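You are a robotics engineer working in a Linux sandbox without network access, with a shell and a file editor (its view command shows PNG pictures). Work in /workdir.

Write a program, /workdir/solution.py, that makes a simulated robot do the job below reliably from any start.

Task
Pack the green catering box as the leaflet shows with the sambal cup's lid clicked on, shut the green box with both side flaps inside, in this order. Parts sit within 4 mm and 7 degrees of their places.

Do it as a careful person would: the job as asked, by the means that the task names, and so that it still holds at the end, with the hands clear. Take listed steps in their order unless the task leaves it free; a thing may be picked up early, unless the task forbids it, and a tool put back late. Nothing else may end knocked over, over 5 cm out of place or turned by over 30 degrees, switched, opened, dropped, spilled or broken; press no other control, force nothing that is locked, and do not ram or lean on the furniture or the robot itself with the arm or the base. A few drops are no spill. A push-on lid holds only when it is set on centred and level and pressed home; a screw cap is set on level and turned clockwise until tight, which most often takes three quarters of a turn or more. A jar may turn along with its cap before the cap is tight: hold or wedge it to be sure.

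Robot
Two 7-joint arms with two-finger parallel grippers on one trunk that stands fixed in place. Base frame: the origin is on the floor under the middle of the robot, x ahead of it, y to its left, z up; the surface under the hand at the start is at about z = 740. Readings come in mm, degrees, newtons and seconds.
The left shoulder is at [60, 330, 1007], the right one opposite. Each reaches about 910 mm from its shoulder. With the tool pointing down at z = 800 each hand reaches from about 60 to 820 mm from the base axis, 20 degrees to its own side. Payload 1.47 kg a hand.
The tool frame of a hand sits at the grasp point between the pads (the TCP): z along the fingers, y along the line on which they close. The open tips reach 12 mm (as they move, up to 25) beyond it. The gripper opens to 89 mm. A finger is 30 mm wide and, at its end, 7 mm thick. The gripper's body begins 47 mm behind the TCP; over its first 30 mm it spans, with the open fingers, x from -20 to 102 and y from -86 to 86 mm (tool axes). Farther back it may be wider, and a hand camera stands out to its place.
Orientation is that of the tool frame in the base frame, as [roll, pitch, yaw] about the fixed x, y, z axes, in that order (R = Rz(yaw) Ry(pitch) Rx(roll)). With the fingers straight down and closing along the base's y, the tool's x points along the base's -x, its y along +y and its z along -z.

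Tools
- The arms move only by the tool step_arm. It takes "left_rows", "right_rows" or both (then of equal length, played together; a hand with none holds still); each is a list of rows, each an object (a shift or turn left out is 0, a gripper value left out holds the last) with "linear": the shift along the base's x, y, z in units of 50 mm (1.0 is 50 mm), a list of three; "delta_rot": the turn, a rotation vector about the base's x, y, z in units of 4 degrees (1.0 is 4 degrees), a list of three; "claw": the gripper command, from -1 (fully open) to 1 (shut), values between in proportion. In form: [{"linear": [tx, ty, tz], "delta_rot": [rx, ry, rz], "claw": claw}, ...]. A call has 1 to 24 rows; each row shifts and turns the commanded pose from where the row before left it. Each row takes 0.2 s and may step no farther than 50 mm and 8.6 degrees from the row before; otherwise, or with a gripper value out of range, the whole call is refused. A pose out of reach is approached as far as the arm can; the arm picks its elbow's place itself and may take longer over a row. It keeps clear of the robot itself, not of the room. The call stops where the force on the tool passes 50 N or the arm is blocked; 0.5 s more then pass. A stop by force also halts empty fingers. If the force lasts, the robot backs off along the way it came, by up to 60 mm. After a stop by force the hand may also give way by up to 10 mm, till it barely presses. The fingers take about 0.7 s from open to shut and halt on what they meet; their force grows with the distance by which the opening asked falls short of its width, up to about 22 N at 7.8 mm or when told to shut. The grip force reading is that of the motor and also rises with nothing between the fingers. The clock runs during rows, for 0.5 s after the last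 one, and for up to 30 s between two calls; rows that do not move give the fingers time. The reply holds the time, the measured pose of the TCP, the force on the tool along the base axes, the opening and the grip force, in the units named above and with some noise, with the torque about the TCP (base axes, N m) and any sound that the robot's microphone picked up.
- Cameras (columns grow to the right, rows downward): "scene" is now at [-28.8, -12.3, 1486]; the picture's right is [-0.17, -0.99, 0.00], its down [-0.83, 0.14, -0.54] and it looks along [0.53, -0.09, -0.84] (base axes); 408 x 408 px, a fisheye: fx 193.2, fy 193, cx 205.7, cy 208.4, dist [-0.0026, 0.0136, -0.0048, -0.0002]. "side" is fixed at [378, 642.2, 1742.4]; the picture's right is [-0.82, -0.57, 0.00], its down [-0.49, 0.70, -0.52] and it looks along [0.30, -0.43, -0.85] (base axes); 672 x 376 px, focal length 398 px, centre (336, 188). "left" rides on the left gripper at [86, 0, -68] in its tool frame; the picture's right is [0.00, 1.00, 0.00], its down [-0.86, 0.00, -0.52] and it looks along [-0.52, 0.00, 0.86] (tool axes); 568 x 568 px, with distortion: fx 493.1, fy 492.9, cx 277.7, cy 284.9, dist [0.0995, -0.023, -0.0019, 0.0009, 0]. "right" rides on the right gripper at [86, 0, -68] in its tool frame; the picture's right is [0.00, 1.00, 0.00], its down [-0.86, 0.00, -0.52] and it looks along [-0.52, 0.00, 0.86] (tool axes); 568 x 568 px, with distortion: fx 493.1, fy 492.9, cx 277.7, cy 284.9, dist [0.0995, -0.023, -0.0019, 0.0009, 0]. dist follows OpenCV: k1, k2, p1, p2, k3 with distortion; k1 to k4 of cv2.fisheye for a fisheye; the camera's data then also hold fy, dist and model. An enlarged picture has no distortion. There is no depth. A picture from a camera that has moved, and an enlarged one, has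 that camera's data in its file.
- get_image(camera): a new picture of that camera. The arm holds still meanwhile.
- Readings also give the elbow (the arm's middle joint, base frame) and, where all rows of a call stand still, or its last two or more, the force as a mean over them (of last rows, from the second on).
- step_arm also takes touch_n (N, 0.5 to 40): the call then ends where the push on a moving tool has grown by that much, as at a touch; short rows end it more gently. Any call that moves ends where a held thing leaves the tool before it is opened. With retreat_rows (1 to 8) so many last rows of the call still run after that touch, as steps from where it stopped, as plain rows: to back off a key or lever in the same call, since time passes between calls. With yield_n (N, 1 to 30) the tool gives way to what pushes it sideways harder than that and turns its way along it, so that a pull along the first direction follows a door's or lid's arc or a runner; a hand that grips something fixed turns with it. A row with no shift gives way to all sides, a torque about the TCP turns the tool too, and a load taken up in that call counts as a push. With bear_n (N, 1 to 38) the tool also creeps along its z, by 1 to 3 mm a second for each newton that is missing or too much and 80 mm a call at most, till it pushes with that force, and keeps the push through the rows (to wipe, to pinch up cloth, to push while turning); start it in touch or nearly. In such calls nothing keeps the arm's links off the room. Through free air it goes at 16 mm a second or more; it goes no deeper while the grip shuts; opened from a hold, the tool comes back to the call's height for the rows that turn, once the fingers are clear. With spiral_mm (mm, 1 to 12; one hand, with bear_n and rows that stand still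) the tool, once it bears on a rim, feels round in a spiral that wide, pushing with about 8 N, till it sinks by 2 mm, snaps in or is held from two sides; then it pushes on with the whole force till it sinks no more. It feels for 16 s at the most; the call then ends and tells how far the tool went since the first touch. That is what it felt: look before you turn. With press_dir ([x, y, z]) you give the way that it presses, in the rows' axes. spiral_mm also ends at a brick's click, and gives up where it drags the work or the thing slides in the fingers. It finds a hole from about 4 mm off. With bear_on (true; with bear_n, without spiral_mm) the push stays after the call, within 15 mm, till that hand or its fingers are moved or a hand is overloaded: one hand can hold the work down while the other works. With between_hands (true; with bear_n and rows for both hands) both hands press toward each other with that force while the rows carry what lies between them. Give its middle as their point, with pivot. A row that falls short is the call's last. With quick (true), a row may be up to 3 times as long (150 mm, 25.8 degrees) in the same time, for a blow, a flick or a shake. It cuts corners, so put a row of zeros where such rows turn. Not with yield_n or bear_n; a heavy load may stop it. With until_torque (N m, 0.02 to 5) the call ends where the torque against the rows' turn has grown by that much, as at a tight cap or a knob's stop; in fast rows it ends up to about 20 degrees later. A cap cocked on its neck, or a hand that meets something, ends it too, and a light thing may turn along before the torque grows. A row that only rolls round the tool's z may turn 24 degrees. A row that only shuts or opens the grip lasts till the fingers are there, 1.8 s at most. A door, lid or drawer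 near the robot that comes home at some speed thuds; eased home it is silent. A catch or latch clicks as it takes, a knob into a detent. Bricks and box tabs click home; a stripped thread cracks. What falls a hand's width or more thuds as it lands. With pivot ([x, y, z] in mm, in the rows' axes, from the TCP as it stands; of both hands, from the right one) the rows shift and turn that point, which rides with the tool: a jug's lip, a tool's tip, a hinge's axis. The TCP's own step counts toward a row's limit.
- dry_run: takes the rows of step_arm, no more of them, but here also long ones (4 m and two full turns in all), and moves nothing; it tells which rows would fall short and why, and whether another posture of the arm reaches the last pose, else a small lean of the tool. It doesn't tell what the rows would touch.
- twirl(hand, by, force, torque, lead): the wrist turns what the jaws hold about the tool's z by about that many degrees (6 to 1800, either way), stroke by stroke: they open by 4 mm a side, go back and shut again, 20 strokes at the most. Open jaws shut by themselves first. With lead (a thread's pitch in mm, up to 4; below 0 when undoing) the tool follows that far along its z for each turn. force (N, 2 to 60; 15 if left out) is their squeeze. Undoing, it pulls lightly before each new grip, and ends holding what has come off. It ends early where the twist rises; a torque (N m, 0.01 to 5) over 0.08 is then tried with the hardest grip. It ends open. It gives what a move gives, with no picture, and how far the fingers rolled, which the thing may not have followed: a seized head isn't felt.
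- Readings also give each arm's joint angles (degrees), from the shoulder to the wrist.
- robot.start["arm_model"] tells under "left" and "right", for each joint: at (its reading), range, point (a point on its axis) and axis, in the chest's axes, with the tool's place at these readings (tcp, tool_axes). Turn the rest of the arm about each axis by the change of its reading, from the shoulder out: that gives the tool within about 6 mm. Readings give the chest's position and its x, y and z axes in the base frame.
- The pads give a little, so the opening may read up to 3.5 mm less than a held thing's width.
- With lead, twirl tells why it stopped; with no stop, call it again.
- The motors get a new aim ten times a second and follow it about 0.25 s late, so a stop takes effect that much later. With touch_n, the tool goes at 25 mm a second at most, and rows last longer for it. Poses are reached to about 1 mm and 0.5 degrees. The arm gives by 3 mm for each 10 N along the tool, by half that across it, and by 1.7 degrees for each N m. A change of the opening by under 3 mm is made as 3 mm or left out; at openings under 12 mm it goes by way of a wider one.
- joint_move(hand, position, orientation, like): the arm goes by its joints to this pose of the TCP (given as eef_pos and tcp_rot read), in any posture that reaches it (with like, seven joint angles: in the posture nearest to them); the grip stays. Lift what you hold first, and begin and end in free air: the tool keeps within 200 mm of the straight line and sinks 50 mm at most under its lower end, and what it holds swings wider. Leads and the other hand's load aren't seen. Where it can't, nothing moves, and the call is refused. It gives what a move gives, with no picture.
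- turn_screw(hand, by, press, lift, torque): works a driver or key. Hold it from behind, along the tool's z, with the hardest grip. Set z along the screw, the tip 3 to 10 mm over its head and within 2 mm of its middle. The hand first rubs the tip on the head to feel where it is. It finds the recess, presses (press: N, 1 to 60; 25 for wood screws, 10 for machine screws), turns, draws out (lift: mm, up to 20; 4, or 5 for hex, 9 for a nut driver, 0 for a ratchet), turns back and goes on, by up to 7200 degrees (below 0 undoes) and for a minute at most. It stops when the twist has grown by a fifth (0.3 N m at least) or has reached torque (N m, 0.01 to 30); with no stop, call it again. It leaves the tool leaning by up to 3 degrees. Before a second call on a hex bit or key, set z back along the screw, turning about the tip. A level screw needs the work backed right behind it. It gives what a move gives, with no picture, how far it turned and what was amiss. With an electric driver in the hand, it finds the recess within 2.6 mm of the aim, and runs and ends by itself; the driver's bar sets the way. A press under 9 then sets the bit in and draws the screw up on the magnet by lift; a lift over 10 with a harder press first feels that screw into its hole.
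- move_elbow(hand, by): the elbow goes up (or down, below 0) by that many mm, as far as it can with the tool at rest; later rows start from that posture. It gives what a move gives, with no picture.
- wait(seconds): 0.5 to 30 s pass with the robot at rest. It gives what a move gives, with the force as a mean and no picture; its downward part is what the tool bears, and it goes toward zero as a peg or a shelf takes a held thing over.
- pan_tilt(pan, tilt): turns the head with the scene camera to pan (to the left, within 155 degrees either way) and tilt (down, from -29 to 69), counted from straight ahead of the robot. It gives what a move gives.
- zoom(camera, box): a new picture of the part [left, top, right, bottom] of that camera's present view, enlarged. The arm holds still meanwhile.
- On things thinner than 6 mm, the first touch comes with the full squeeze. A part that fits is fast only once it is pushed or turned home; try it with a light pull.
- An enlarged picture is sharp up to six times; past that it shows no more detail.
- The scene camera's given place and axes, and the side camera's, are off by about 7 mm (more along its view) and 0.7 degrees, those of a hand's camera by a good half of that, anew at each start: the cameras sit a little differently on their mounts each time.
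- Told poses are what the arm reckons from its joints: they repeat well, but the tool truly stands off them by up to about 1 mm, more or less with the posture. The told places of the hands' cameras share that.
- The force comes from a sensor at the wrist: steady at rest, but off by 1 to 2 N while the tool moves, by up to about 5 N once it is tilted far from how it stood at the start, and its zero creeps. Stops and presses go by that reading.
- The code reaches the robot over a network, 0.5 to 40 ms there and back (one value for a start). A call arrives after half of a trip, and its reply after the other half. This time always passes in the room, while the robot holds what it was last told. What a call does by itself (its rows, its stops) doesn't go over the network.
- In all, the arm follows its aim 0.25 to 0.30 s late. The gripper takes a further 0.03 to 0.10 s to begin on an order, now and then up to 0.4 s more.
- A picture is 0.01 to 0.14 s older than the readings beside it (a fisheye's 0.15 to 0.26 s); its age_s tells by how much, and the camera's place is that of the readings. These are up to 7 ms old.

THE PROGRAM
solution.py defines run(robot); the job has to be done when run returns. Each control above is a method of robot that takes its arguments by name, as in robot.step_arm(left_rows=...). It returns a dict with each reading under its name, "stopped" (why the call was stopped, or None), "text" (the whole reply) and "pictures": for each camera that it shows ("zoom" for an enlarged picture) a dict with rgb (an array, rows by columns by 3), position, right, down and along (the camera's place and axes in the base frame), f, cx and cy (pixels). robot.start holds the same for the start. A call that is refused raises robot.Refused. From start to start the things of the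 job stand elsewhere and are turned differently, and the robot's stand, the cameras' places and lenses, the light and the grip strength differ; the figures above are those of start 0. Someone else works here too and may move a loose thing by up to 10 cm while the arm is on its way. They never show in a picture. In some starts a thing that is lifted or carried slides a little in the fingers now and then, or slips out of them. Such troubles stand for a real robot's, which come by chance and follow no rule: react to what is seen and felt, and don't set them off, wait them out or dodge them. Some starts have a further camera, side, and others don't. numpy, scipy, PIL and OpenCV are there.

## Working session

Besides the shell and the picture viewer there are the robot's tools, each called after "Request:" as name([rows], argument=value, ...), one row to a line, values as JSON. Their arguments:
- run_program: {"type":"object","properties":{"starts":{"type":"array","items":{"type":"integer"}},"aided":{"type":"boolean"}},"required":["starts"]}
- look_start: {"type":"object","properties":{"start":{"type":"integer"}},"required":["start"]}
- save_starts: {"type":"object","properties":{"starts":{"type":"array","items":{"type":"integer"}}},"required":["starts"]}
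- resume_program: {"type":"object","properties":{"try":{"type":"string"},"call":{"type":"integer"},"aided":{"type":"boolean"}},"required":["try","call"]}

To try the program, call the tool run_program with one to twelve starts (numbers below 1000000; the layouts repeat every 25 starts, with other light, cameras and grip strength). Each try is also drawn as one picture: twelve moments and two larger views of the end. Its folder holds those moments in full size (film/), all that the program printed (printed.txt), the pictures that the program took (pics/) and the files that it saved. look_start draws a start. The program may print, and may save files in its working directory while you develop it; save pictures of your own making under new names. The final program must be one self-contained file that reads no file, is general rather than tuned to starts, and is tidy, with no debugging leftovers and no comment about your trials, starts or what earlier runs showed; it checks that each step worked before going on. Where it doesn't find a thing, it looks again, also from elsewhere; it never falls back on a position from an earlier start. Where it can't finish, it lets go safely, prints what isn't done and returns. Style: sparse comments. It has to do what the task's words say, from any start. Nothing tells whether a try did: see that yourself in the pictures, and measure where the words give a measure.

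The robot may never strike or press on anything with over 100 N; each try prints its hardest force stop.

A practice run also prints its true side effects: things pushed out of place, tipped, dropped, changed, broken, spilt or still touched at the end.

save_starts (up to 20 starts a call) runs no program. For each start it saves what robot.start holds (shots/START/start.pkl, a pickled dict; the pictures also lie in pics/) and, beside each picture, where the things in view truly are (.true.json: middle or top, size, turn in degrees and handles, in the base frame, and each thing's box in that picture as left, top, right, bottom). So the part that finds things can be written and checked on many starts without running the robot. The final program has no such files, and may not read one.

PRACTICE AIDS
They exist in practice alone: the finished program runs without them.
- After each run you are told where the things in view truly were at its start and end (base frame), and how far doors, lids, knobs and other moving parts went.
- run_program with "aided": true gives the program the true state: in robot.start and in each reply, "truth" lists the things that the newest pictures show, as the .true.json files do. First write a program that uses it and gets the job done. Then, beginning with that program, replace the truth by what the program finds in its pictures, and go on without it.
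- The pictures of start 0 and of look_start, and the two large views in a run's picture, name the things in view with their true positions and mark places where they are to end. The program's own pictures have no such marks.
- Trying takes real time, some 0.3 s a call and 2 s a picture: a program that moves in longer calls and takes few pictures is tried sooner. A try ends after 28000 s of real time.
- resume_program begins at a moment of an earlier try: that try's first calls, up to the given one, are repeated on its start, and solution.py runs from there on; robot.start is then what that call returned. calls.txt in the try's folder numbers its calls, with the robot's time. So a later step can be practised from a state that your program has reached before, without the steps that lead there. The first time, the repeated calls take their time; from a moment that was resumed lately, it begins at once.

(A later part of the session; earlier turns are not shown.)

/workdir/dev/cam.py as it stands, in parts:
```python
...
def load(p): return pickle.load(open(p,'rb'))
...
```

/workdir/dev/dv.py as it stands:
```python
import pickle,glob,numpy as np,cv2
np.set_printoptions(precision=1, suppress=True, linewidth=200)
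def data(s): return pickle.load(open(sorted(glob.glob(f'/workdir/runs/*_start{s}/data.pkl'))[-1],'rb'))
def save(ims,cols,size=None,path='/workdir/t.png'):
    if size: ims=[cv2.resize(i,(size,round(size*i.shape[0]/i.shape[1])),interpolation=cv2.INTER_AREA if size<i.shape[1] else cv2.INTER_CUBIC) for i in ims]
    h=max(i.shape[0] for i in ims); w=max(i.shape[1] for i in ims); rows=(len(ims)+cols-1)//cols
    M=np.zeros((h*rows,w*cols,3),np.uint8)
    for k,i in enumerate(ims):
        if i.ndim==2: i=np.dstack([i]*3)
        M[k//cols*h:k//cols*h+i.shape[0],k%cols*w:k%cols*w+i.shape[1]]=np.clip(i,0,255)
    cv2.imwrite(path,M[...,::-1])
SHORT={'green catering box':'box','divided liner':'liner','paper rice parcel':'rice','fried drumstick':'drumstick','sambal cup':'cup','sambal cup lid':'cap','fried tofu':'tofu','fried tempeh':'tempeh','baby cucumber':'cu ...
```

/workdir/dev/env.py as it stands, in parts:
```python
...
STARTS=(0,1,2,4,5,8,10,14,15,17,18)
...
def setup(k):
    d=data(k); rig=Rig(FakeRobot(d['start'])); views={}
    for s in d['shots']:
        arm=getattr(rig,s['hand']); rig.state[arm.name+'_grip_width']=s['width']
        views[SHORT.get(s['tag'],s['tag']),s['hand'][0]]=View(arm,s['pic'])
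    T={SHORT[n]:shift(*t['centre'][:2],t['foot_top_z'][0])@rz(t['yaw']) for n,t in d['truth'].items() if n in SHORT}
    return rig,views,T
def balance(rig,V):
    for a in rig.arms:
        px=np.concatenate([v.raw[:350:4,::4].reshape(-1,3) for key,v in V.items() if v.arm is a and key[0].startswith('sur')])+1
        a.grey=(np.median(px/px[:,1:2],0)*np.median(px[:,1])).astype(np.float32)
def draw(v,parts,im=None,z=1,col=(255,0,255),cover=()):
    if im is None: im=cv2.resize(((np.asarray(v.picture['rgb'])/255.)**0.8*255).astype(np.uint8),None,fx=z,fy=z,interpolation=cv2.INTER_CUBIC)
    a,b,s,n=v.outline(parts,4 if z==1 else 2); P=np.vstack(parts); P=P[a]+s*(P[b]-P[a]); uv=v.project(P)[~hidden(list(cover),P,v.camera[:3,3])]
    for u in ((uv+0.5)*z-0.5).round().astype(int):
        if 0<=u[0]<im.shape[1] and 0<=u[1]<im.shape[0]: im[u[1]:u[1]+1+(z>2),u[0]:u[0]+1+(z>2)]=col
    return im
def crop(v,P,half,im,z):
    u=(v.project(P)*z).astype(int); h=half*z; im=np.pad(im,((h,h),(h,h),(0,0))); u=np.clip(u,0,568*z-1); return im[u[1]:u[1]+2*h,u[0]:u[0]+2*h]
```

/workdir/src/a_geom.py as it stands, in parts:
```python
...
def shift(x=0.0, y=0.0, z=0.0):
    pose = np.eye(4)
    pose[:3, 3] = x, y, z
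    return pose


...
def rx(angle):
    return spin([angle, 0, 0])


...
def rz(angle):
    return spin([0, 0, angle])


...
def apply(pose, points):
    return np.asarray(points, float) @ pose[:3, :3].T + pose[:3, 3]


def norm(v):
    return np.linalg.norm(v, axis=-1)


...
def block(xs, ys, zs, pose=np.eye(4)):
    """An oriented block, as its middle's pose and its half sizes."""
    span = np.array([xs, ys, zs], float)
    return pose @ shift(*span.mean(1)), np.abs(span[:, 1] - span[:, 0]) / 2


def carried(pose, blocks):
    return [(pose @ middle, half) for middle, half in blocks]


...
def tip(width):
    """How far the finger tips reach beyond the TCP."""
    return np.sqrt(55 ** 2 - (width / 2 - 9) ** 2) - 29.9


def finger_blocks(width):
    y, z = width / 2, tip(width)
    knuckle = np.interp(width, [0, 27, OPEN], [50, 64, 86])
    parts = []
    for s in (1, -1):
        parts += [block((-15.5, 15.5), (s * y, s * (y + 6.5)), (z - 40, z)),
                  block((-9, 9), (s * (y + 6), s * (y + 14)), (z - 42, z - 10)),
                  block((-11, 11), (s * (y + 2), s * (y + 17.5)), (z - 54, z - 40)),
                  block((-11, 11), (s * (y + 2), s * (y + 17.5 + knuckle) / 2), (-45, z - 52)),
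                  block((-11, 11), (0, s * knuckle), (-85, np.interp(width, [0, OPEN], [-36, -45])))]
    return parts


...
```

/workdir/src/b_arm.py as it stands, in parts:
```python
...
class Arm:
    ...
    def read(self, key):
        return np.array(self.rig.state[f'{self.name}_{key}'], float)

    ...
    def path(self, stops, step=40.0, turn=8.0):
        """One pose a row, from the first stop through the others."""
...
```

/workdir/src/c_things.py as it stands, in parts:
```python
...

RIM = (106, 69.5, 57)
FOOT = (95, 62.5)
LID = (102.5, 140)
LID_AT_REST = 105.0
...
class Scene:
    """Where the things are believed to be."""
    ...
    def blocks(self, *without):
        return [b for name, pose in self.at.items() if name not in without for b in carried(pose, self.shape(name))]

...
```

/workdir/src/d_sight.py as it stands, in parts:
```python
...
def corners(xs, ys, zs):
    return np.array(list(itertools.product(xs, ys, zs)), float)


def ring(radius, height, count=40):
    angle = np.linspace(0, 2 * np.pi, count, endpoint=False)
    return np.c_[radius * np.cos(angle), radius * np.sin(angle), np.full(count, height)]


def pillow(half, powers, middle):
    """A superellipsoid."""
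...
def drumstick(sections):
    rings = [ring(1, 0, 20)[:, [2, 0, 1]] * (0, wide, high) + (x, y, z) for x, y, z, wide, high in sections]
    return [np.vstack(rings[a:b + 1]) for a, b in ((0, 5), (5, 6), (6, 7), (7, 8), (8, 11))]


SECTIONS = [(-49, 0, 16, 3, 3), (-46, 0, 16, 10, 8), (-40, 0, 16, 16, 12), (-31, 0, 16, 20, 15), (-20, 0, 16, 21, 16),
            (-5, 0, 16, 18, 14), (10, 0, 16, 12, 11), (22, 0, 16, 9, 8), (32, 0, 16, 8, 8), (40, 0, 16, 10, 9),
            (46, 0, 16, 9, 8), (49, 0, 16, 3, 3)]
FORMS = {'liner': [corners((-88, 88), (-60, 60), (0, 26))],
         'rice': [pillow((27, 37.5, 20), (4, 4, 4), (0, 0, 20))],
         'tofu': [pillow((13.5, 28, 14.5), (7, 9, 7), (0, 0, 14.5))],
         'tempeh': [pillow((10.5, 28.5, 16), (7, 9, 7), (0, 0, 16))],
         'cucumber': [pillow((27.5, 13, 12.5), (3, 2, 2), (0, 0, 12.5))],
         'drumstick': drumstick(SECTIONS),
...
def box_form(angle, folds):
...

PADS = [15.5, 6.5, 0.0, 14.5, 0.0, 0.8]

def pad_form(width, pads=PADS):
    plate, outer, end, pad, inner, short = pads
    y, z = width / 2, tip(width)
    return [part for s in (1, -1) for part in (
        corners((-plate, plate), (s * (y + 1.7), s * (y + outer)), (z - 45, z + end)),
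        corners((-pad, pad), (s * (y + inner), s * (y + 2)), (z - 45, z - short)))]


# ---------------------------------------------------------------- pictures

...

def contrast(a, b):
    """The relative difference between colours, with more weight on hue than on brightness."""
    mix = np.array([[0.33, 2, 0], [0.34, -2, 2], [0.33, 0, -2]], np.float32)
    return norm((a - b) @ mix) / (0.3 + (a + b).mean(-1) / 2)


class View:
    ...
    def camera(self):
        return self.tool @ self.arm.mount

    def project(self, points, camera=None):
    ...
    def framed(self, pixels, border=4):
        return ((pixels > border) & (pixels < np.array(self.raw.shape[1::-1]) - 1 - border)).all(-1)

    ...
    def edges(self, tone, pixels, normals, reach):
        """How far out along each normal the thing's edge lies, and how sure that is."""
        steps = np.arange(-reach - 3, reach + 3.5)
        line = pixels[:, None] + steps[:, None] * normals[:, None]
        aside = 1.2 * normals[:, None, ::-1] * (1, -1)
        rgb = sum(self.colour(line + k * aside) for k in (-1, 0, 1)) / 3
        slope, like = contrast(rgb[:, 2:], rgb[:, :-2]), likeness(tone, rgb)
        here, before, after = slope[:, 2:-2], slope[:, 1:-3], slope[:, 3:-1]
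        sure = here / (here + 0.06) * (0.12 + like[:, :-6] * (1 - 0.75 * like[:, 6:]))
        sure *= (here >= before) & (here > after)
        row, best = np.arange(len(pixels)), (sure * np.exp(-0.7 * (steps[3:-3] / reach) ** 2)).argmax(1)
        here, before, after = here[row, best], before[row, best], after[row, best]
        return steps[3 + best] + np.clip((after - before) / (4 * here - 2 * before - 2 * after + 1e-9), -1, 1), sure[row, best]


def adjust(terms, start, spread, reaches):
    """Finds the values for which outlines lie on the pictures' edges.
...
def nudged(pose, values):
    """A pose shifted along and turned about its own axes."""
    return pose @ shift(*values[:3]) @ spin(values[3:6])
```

View /workdir/t.png

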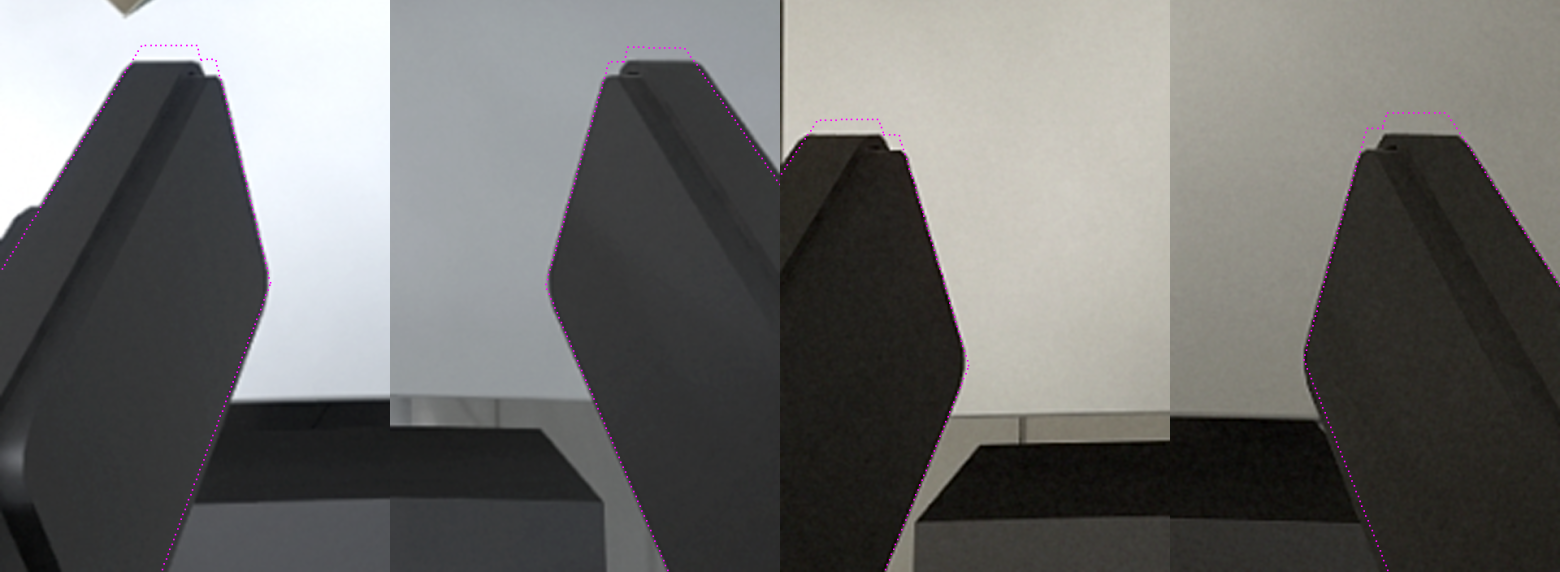

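```bash
cd /workdir && cat > dev/cal2.py <<'E'
exec(open('/workdir/dev/env.py').read())
import __main__ as G
def fingers(rig,V):
    for a in rig.arms:
        vs=[v for key,v in V.items() if v.arm is a and key[0].startswith('sur')]
        terms=[(v,'fingers',carried(v.tool,[finger_blocks(v.width)[i] for i in (1,6)]),lambda x,v=v:(nudged(v.tool@a.told_mount,x),[apply(v.tool,p) for p in pad_form(v.width)])) for v in vs]
        x,q,n=adjust(terms,np.zeros(6),[3,3,5,.3,.3,.3],[45,30,15,6,3,3]); a.mount=nudged(a.told_mount,x); a.x=x
def bform(phi,s):
    rim=np.array(RIM)+s[:3]; foot=np.array(FOOT)+s[3:5]; lid=np.array(LID)+s[5:7]
    LF=shift(0,69.5+s[7],57+s[8])@rx(-phi)
    parts=[np.vstack([corners((-rim[0],rim[0]),(-rim[1],rim[1]),rim[2:]),corners((-foot[0],foot[0]),(-foot[1],foot[1]),(0,))]),apply(LF,corners((-lid[0],lid[0]),(-lid[1],0),(0,)))]
    F=np.array(FLAP,float); F[3:5,0]+=s[9]; F[4,1]+=s[10]; F[5,1]+=s[11]; F[2:4,1]+=s[12]
    for side in (-1,1):
        flap=apply(LF@shift(side*lid[0]),[(side*u,-t,0) for u,t in F]); parts+=[flap[[0,1,4,5]],flap[1:5]]
    return parts
if __name__=='__main__':
  S=[];ims=[];M={}
  for k in STARTS:
    rig,V,T=setup(k); balance(rig,V); t0=time.time(); fingers(rig,V); sc=Scene(); sc.at=T
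    terms=[]
    for key,v in V.items():
        i=0 if v.arm is rig.left else 6
        def cam(x,v=v,i=i):
            C=nudged(v.tool@v.arm.told_mount,x[i:i+6]); return C@np.diag([1,1,1+x[35]/100,1])
        terms.append((v,'box',v.fingers(),lambda x,cam=cam:(cam(x),[apply(T['box']@shift(x[12],x[13],x[36])@rz(x[14]),p) for p in bform(105+x[15],x[19:32])])))
        terms.append((v,'liner',v.fingers()+sc.blocks('liner'),lambda x,cam=cam:(cam(x),[apply(T['liner']@shift(x[16],x[17],x[36])@rz(x[18]),corners((-88-x[32],88+x[32]),(-60-x[33],60+x[33]),(0,26+x[34])))])))
    x0=np.r_[rig.left.x,rig.right.x,np.zeros(25)]
    x,q,n=adjust(terms,x0,[5,5,8,1,1,1]*2+[3,3,1,2]+[3,3,1]+[1.5]*16+[1,2],[10,5,3,3])
    print(k,'L',x[:3]-x0[:3],x[3:6].round(2).tolist(),'R',x[6:9]-x0[6:9],x[9:12].round(2).tolist(),'box',x[12:16],'liner',x[16:19],'f%.2f z%.1f'%(x[35],x[36]),round(q,2),n,'%.0fs'%(time.time()-t0)); S.append(x[19:])
  S=np.array(S); print(S.mean(0)); print(S.std(0))
E
python3 dev/cal2.py
```

```text
0 L [ 0.8 -0.7  0.9] [-0.23, -0.23, 0.09] R [-2.2  0.8  0.9] [0.29, 0.78, -0.25] box [ 0.5 -0.7 -0.4 -0.3] liner [-0.8 -0.1  0.1] f-0.51 z-0.5 0.85 2268 1s
1 L [ 0.8 -2.8 -0. ] [-0.72, 0.2, 0.34] R [ 0.4 -1.5 -0.4] [0.09, -0.45, 0.39] box [-1.1 -0.1  0.3 -0.4] liner [-0.7  0.7 -0.3] f-0.18 z0.4 0.9 2353 1s
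2 L [ 1.   0.3 -0.7] [0.07, -0.22, 0.22] R [-0.5 -2.7 -0.7] [-0.2, -0.23, -0.33] box [-0.2  0.3 -0.2 -0.3] liner [-0.8 -0.4 -0.3] f-0.25 z-0.3 0.87 2077 1s
4 L [-0.4 -4.1 -0.5] [-0.38, -0.32, 0.04] R [0.1 1.  0.7] [-0.02, 0.33, 0.03] box [-1.1  1.2 -0.3 -0.1] liner [ 0.8 -0.7  0.1] f-0.64 z0.5 0.87 2429 1s
5 L [2.  0.1 0.6] [0.05, 0.36, -0.34] R [-2.8  1.2  2.5] [0.04, 0.31, 0.06] box [-0.9  0.9  0.1 -0.2] liner [ 1.2 -0.5 -0.1] f-0.86 z-0.4 0.93 1138 1s
8 L [-0.9 -0.3  1. ] [0.09, 0.24, -0.3] R [ 1.4 -0.6  0.8] [0.34, -0.25, -0.26] box [-0.3 -0.9  0.3 -0.1] liner [-0.2 -0.2  0.3] f-0.53 z-0.6 0.92 2600 1s
10 L [ 0.4 -3.5  3. ] [-0.45, 0.41, 0.06] R [ 0.1 -0.4  3.2] [-0.08, -0.29, 0.1] box [-0.6 -1.1 -0.1 -0.5] liner [-0.1 -0.6  0.3] f-0.73 z-0.9 0.93 1891 1s
14 L [-0.5 -1.5  0.6] [-0.09, 0.27, 0.12] R [0.4 0.3 0.8] [-0.16, -0.03, 0.03] box [-0.1 -1.  -0.  -0.1] liner [-0.3  0.  -0.1] f-0.33 z-0.7 0.93 1708 1s
15 L [ 0.5  1.  -2.5] [0.19, -0.0, 0.46] R [-0.8 -1.2 -3.8] [-0.39, 0.52, 0.18] box [-1.9  0.6  0.2 -0.1] liner [1.4 0.7 0.4] f-0.50 z3.4 0.86 2366 1s
17 L [1.5 0.6 0.3] [0.37, -0.22, 0.15] R [-2.7  0.4  0.9] [-0.12, 0.76, 0.32] box [ 0.1 -0.8 -0.6 -0.4] liner [-0.7  0.1  0.4] f-0.47 z-0.7 0.9 2246 1s
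18 L [-0.1 -1.8 -2.3] [-0.34, -0.01, -0.34] R [ 0.  -0.9 -0.2] [-0.54, 0.31, 0.09] box [-0.4  0.3 -0.5 -0.2] liner [-0.4 -0.5  0.2] f-0.01 z-1.0 0.91 2393 1s
[-0.7 -0.5 -0.1 -0.   0.3 -0.9 -0.3 -0.7 -0.6 -0.1 -0.1 -0.3 -0.  -0.7 -0.7 -0.4 -0.5 -0. ]
[0.2 0.3 0.5 0.5 0.7 0.2 0.4 0.3 0.4 0.1 0.2 0.3 0.2 0.2 0.2 0.8 0.2 1.2]
```

```bash
cd /workdir && python3 - <<'E'
s=open('src/d_sight.py').read()
s=s.replace('''def contrast(a, b):
    """The relative difference between colours, with more weight on hue than on brightness."""
    mix = np.array([[0.33, 2, 0], [0.34, -2, 2], [0.33, 0, -2]], np.float32)
    return norm((a - b) @ mix) / (0.3 + (a + b).mean(-1) / 2)
''','''def contrast(a, b):
    """The difference between colours, with more weight on hue than on brightness."""
    return norm((a - b) @ np.array([[0.33, 2, 0], [0.34, -2, 2], [0.33, 0, -2]], np.float32))
''')
s=s.replace("sure = here / (here + 0.06) * (","sure = here / (here + 0.02 + 0.05 * rgb[:, 3:-3, 1]) * (")
open('src/d_sight.py','w').write(s)
E
cat > dev/cal3.py <<'E'
__name__='x'
exec(open('/workdir/dev/cal2.py').read())
def pform(width,p):
    y,z=width/2,tip(width); out=[]
    for s in (1,-1):
        out+=[np.vstack([corners((-15.5-p[0],15.5+p[0]),(s*(y+1.7),s*(y+6.5+p[1])),(z+p[2],)),corners((-15.5-p[0]-p[6],15.5+p[0]+p[6]),(s*(y+1.7),s*(y+6.5+p[1])),(z-45,))]),
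              np.vstack([corners((-14.5-p[3],14.5+p[3]),(s*(y+p[4]),s*(y+2)),(z-0.8-p[5],)),corners((-14.5-p[3]-p[7],14.5+p[3]+p[7]),(s*(y+p[4]),s*(y+2)),(z-45,))])]
    return out
S=[];ims=[];X=[]
for k in STARTS:
    rig,V,T=setup(k); balance(rig,V); t0=time.time(); fingers(rig,V); sc=Scene(); sc.at=T
    terms=[]
    for key,v in V.items():
        i=0 if v.arm is rig.left else 6
        def cam(x,v=v,i=i): return nudged(v.tool@v.arm.told_mount,x[i:i+6])
        terms.append((v,'box',v.fingers(),lambda x,cam=cam:(cam(x),[apply(T['box']@shift(x[12],x[13],0)@rz(x[14]),p) for p in bform(105+x[15],x[19:32])])))
        terms.append((v,'liner',v.fingers()+sc.blocks('liner'),lambda x,cam=cam:(cam(x),[apply(T['liner']@shift(x[16],x[17],0)@rz(x[18]),corners((-88-x[32],88+x[32]),(-60-x[33],60+x[33]),(0,26+x[34])))])))
        if key[0].startswith('sur'): terms.append((v,'fingers',carried(v.tool,[finger_blocks(v.width)[i] for i in (1,6)]),lambda x,v=v,cam=cam:(cam(x),[apply(v.tool,p) for p in pform(v.width,x[35:43])])))
    x0=np.r_[rig.left.x,rig.right.x,np.zeros(31)]; x0[35]=-1; x0[37]=-0.5
    x,q,n=adjust(terms,x0,[5,5,8,1,1,1]*2+[3,3,1,2]+[3,3,1]+[1.5]*24,[10,8,5,3,3])
    print(k,'L',x[:3],x[3:6].round(2).tolist(),'R',x[6:9],x[9:12].round(2).tolist(),'box',x[12:16],'liner',x[16:19],round(q,2),n); S.append(x[19:]); X+=[x[:6],x[6:12]]
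    if k in (4,10):
        rig.left.mount=nudged(rig.left.told_mount,x[:6]); rig.right.mount=nudged(rig.right.told_mount,x[6:12])
        v=V['survey0','r' if k==4 else 'l']; im=draw(v,[apply(v.tool,p) for p in pform(v.width,x[35:43])],z=3); ims+=[im[1000:,:480],im[1000:,-480:]]
S=np.array(S); print(S.mean(0)); print(S.std(0)); print(np.mean(X,0),np.std(X,0)); save(ims,4,300)
E
python3 dev/cal3.py
```

```text
0 L [-0.1 -0.2  1.1] [-0.24, -0.17, 0.05] R [-3.3  2.6 -6.5] [0.24, 0.65, -0.48] box [ 0.1 -0.8 -0.3 -0.2] liner [-0.6  0.2  0.2] 0.87 2925
1 L [ 0.4 -5.6  3.8] [-0.73, 0.31, 0.33] R [ 5.6  1.6 -4.4] [0.17, -0.7, 0.36] box [-0.9  0.1  0.3 -0.5] liner [-0.6  0.3 -0.3] 0.9 2987
2 L [ 0.4 -1.3 -3.4] [-0.16, -0.12, 0.3] R [ 2.9 -2.2 -1.3] [0.14, -0.4, -0.3] box [-0.   0.5 -0.2 -0.5] liner [-0.9 -0.2 -0.4] 0.87 2717
4 L [ 2.9 -5.6 -7.5] [0.0, -0.48, -0.01] R [-5.6  4.8 -6.2] [-0.18, 0.45, -0.03] box [-1.4  1.3 -0.4 -1.2] liner [ 1.6 -0.8  0.2] 0.84 3106
5 L [ 2.7  2.5 -2.5] [0.06, 0.55, -0.4] R [ 1.1  1.9 -6.9] [-0.12, 0.08, 0.11] box [-0.2 -0.7  0.2 -0.1] liner [-0.4  0.1 -0.1] 0.9 2063
8 L [ 5.3 -4.7 -3.7] [0.03, 0.09, -0.27] R [ 0.5 -0.1  0.1] [0.41, -0.07, -0.22] box [-0.  -0.6  0.3 -0.2] liner [-0.1  0.   0.2] 0.89 3216
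10 L [ 0.2 -0.4  3.6] [-0.13, 0.54, -0.04] R [-0.2  0.4 -3.8] [-0.12, -0.35, 0.15] box [-0.4 -1.  -0.2 -0.3] liner [-0.1 -0.5  0.2] 0.94 2518
14 L [ -0.2   0.3 -13.3] [0.04, 0.23, 0.14] R [-0.9  2.6 -7.5] [-0.27, 0.05, 0.06] box [ 0.1 -0.8 -0.  -0.1] liner [-0.5 -0.4 -0.1] 0.92 2445
15 L [ 1.8 -0.1 -1.6] [0.07, -0.01, 0.49] R [0.5 2.1 2.3] [-0.12, 0.44, 0.17] box [-2.   0.9  0.1 -0.1] liner [1.4 0.6 0.4] 0.84 2994
17 L [0.  0.1 3.8] [0.2, -0.07, 0.11] R [ 0.4  2.4 -5.3] [-0.32, 0.42, 0.17] box [ 0.1 -1.1 -0.5  0. ] liner [-0.8 -0.7  0.5] 0.9 2912
18 L [ 2.6  0.5 -3.7] [-0.19, 0.01, -0.39] R [-2.2 -0.9 -8.9] [-0.68, 0.37, 0.01] box [-0.7  0.3 -0.5 -0.2] liner [ 0.3 -0.8  0.2] 0.9 3121
[-0.6 -0.4 -0.3 -0.   0.5 -0.7 -0.2 -0.8 -0.8 -0.  -0.  -0.1 -0.2 -0.3 -0.2 -0.6 -0.6  1.5 -0.8 -0.7 -0.   0.6  0.2  0.3]
[0.2 0.3 0.7 0.5 0.6 0.2 0.7 0.3 0.6 0.2 0.2 0.3 0.2 0.2 0.1 0.8 0.6 0.1 0.4 0.3 0.3 0.6 0.2 0.1]
[ 0.7  0.  -3.3 -0.1  0.1  0. ] [2.5 2.6 4.4 0.3 0.4 0.3]
```

View /workdir/t.png

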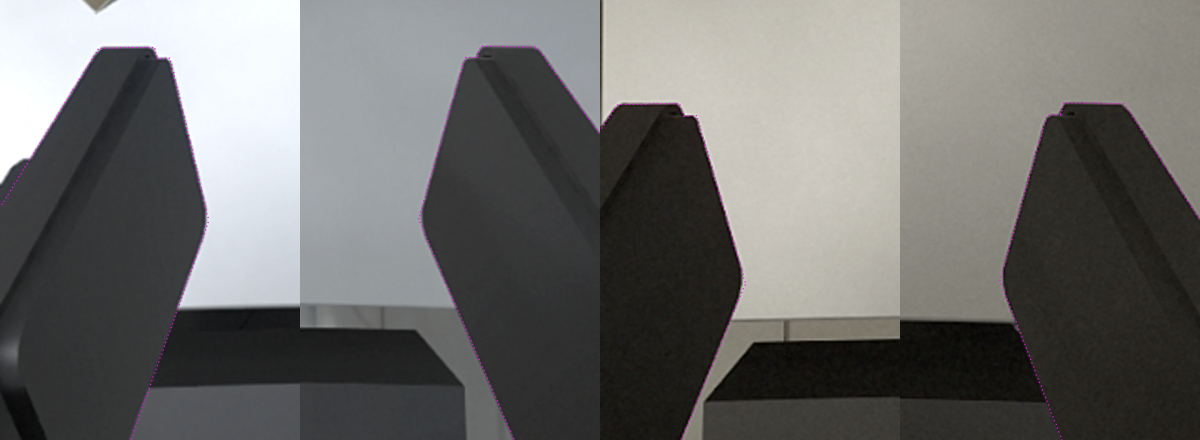

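```bash
cd /workdir && python3 - <<'E'
s=open('src/d_sight.py').read()
i=s.index('PADS = ['); j=s.index('# ---------------------------------------------------------------- pictures')
s=s[:i]+'''def pad_form(width):
    y, z = width / 2, tip(width)
    return [part for s in (1, -1) for part in (
        corners((-15, 15), (s * (y + 1.7), s * (y + 8)), (z - 45, z - 0.8)),
        corners((-13.9, 13.9), (s * y, s * (y + 2)), (z - 45, z - 1.4)))]


'''+s[j:]
s=s.replace("corners((-88, 88), (-60, 60), (0, 26))","corners((-87.7, 87.7), (-59.8, 59.8), (0, 25.5))")
open('src/d_sight.py','w').write(s)
s=open('src/c_things.py').read()
s=s.replace("RIM = (106, 69.5, 57)\nFOOT = (95, 62.5)\nLID = (102.5, 140)","RIM = (105.5, 69.1, 56.7)\nFOOT = (95, 62.8)\nLID = (101.9, 139.5)")
open('src/c_things.py','w').write(s)
s=open('src/a_geom.py').read()
s=s.replace("block((-15.5, 15.5), (s * y, s * (y + 6.5)), (z - 40, z))","block((-15, 15), (s * y, s * (y + 7)), (z - 40, z))")
open('src/a_geom.py','w').write(s)
E
cat >> dev/env.py <<'E'
def calibrated(k):
    rig,V,T=setup(k); balance(rig,V); f=f'/workdir/data/cal{k}.npy'
    if os.path.exists(f): x=np.load(f)
    else:
        sc=Scene(); sc.at=T; ft=[]; terms=[]
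        for key,v in V.items():
            i=0 if v.arm is rig.left else 6
            def cam(x,v=v,i=i): return nudged(v.tool@v.arm.told_mount,x[i:i+6])
            terms.append((v,'box',v.fingers(),lambda x,cam=cam:(cam(x),[apply(T['box']@shift(x[12],x[13],0)@rz(x[14]),p) for p in box_form(105+x[15],[0,0])])))
            terms.append((v,'liner',v.fingers()+sc.blocks('liner'),lambda x,cam=cam:(cam(x),[apply(T['liner']@shift(x[16],x[17],0)@rz(x[18]),FORMS['liner'][0])])))
            if key[0].startswith('sur'): ft.append((v,'fingers',carried(v.tool,[finger_blocks(v.width)[i] for i in (1,6)]),lambda x,v=v,cam=cam:(cam(x),[apply(v.tool,p) for p in pad_form(v.width)])))
        x,q,n=adjust(ft,np.zeros(12),[3,3,5,.3,.3,.3]*2,[45,30,15,6,3,3])
        x,q,n=adjust(terms+ft,np.r_[x,np.zeros(7)],[5,5,8,1,1,1]*2+[3,3,1,2]+[3,3,1],[10,6,3,3]); np.save(f,x)
    rig.left.mount=nudged(rig.left.told_mount,x[:6]); rig.right.mount=nudged(rig.right.told_mount,x[6:12])
    return rig,V,T
E
cat > dev/shape.py <<'E'
exec(open('/workdir/dev/env.py').read())
P0={'rice':(27,37.5,20,4,4,4),'tofu':(13.5,28,14.5,7,9,7),'tempeh':(10.5,28.5,16,7,9,7),'cucumber':(27.5,13,12.5,3,2,2)}
D={k:calibrated(k) for k in STARTS}; ims=[]
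for n in ('rice','tofu','tempeh','cucumber','cap','cup','drumstick'):
    if n in P0:
        p=P0[n]; form=lambda s:[pillow(np.array(p[:3])+s[:3],np.array(p[3:])*np.exp(s[3:6]/4),(0,0,p[2]+s[2]))]; ns=6
    elif n=='cap': form=lambda s:[np.vstack([ring(22.5+s[0],0),ring(22.5+s[1],10+s[2])])]; ns=3
    elif n=='cup': form=lambda s:[np.vstack([ring(18+s[0],0),ring(20+s[1],30+s[2])])]; ns=3
    else:
        def form(s):
            S=np.array(SECTIONS,float); S[:,3]+=s[:12]; S[:,4]+=s[:12]*0.8; S[:,1]+=s[12:24]; S[:,2]+=np.interp(S[:,0],[-49,0,49],s[24:27]); S[0,0]+=s[27]; S[-1,0]+=s[28]; return drumstick(S)
        ns=29
    keys=list(D); terms=[]
    for j,k in enumerate(keys):
        rig,V,T=D[k]; sc=Scene(); sc.at=T
        for key,v in V.items():
            uv=v.project(T[n][:3,3])
            if not v.framed(uv,25): continue
            terms.append((v,n,v.fingers()+sc.blocks(n),j,T[n]))
    cache={}
    def F(s):
        b=s.tobytes()
        if b not in cache: cache[b]=form(s)
        return cache[b]
    tt=[(v,t,c,lambda x,v=v,j=j,Tn=Tn:(v.camera,[apply(Tn@shift(x[ns+3*j],x[ns+3*j+1])@rz(x[ns+3*j+2]),q) for q in F(x[:ns])])) for v,t,c,j,Tn in terms]
    x,q,m=adjust(tt,np.zeros(ns+3*len(keys)),[2]*ns+[.7,.7,.7]*len(keys),[6,4,3,3])
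    pose=x[ns:].reshape(-1,3); print(n,len(tt),'q %.2f'%q,'shape',x[:ns],'pose mean',pose.mean(0),'sd',pose.std(0))
    if n in P0: print('   ',np.array(p[:3])+x[:3],np.array(p[3:])*np.exp(x[3:6]/4))
    if n=='drumstick':
        s=x; S=np.array(SECTIONS,float); S[:,3]+=s[:12]; S[:,4]+=s[:12]*0.8; S[:,1]+=s[12:24]; S[:,2]+=np.interp(S[:,0],[-49,0,49],s[24:27]); S[0,0]+=s[27]; S[-1,0]+=s[28]; print([tuple(r) for r in S.round(1).tolist()])
    near=sorted(tt,key=lambda t:norm(t[3](x)[1][0][0]-t[0].camera[:3,3]))
    for t in (near[0],near[3],near[14],near[20]):
        parts=t[3](x)[1]; h=85 if n=='drumstick' else 65
        ims.append(crop(t[0],np.vstack(parts).mean(0),h,draw(t[0],parts,z=3,cover=t[2]),3))
save(ims,8,195)
E
time python3 dev/shape.py
```

```text
rice 41 q 0.63 shape [ 0.1 -0.1 -0.9  0.1  0.6  0.5] pose mean [-0.4  0.1 -0. ] sd [0.6 0.6 0.1]
    [27.1 37.4 19.1] [4.1 4.6 4.5]
tofu 37 q 0.87 shape [-0.4 -0.5 -0.3  0.1 -0.8 -0.9] pose mean [ 0.  0. -0.] sd [1.3 0.9 0.1]
    [13.1 27.5 14.2] [7.1 7.4 5.6]
tempeh 30 q 0.87 shape [-0.3 -0.8  0.1  0.5 -0.1  0.3] pose mean [-0.1 -0.  -0. ] sd [1.3 0.7 0.1]
    [10.2 27.7 16.1] [7.9 8.8 7.5]
cucumber 50 q 0.79 shape [-0.5 -0.5  0.  -0.   1.7  1.7] pose mean [-0.   0.2 -0.1] sd [1.  1.2 0.1]
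    [27.  12.5 12.5] [3.  3.1 3. ]
cap 63 q 0.88 shape [-0.8 -0.2 -0.7] pose mean [-0.   0.1 -0. ] sd [0.7 1.1 0. ]
cup 62 q 0.38 shape [-0.2  0.3 -0.2] pose mean [-0.  0.  0.] sd [0.4 0.4 0. ]
drumstick 50 q 0.87 shape [-0.3  0.  -0.  -0.8 -0.2 -0.7 -0.2 -0.4  0.4  1.4  0.4 -0.  -0.  -0.   0.   0.2  0.3  0.2  0.2  0.3  0.   0.2  0.3  0.4 -0.7 -2.3 -8.1  0.3 -0.8] pose mean [-0.2  0.   0. ] sd [0.4 0.7 0.1]
[(-48.7, -0.0, 15.3, 2.7, 2.8), (-46.0, -0.0, 15.2, 10.0, 8.0), (-40.0, 0.0, 15.0, 16.0, 12.0), (-31.0, 0.2, 14.7, 19.2, 14.4), (-20.0, 0.3, 14.3, 20.8, 15.9), (-5.0, 0.2, 13.8, 17.3, 13.4), (10.0, 0.2, 12.5, 11.8, 10.8), (22.0, 0.3, 11.1, 8.6, 7.7), (32.0, 0.0, 9.9, 8.4, 8.3), (40.0, 0.2, 9.0, 11.4, 10.1), (46.0, 0.3, 8.2, 9.4, 8.3), (48.2, 0.4, 7.9, 3.0, 3.0)]
real	0m17.400s
user	0m21.960s
sys	0m1.260s
```

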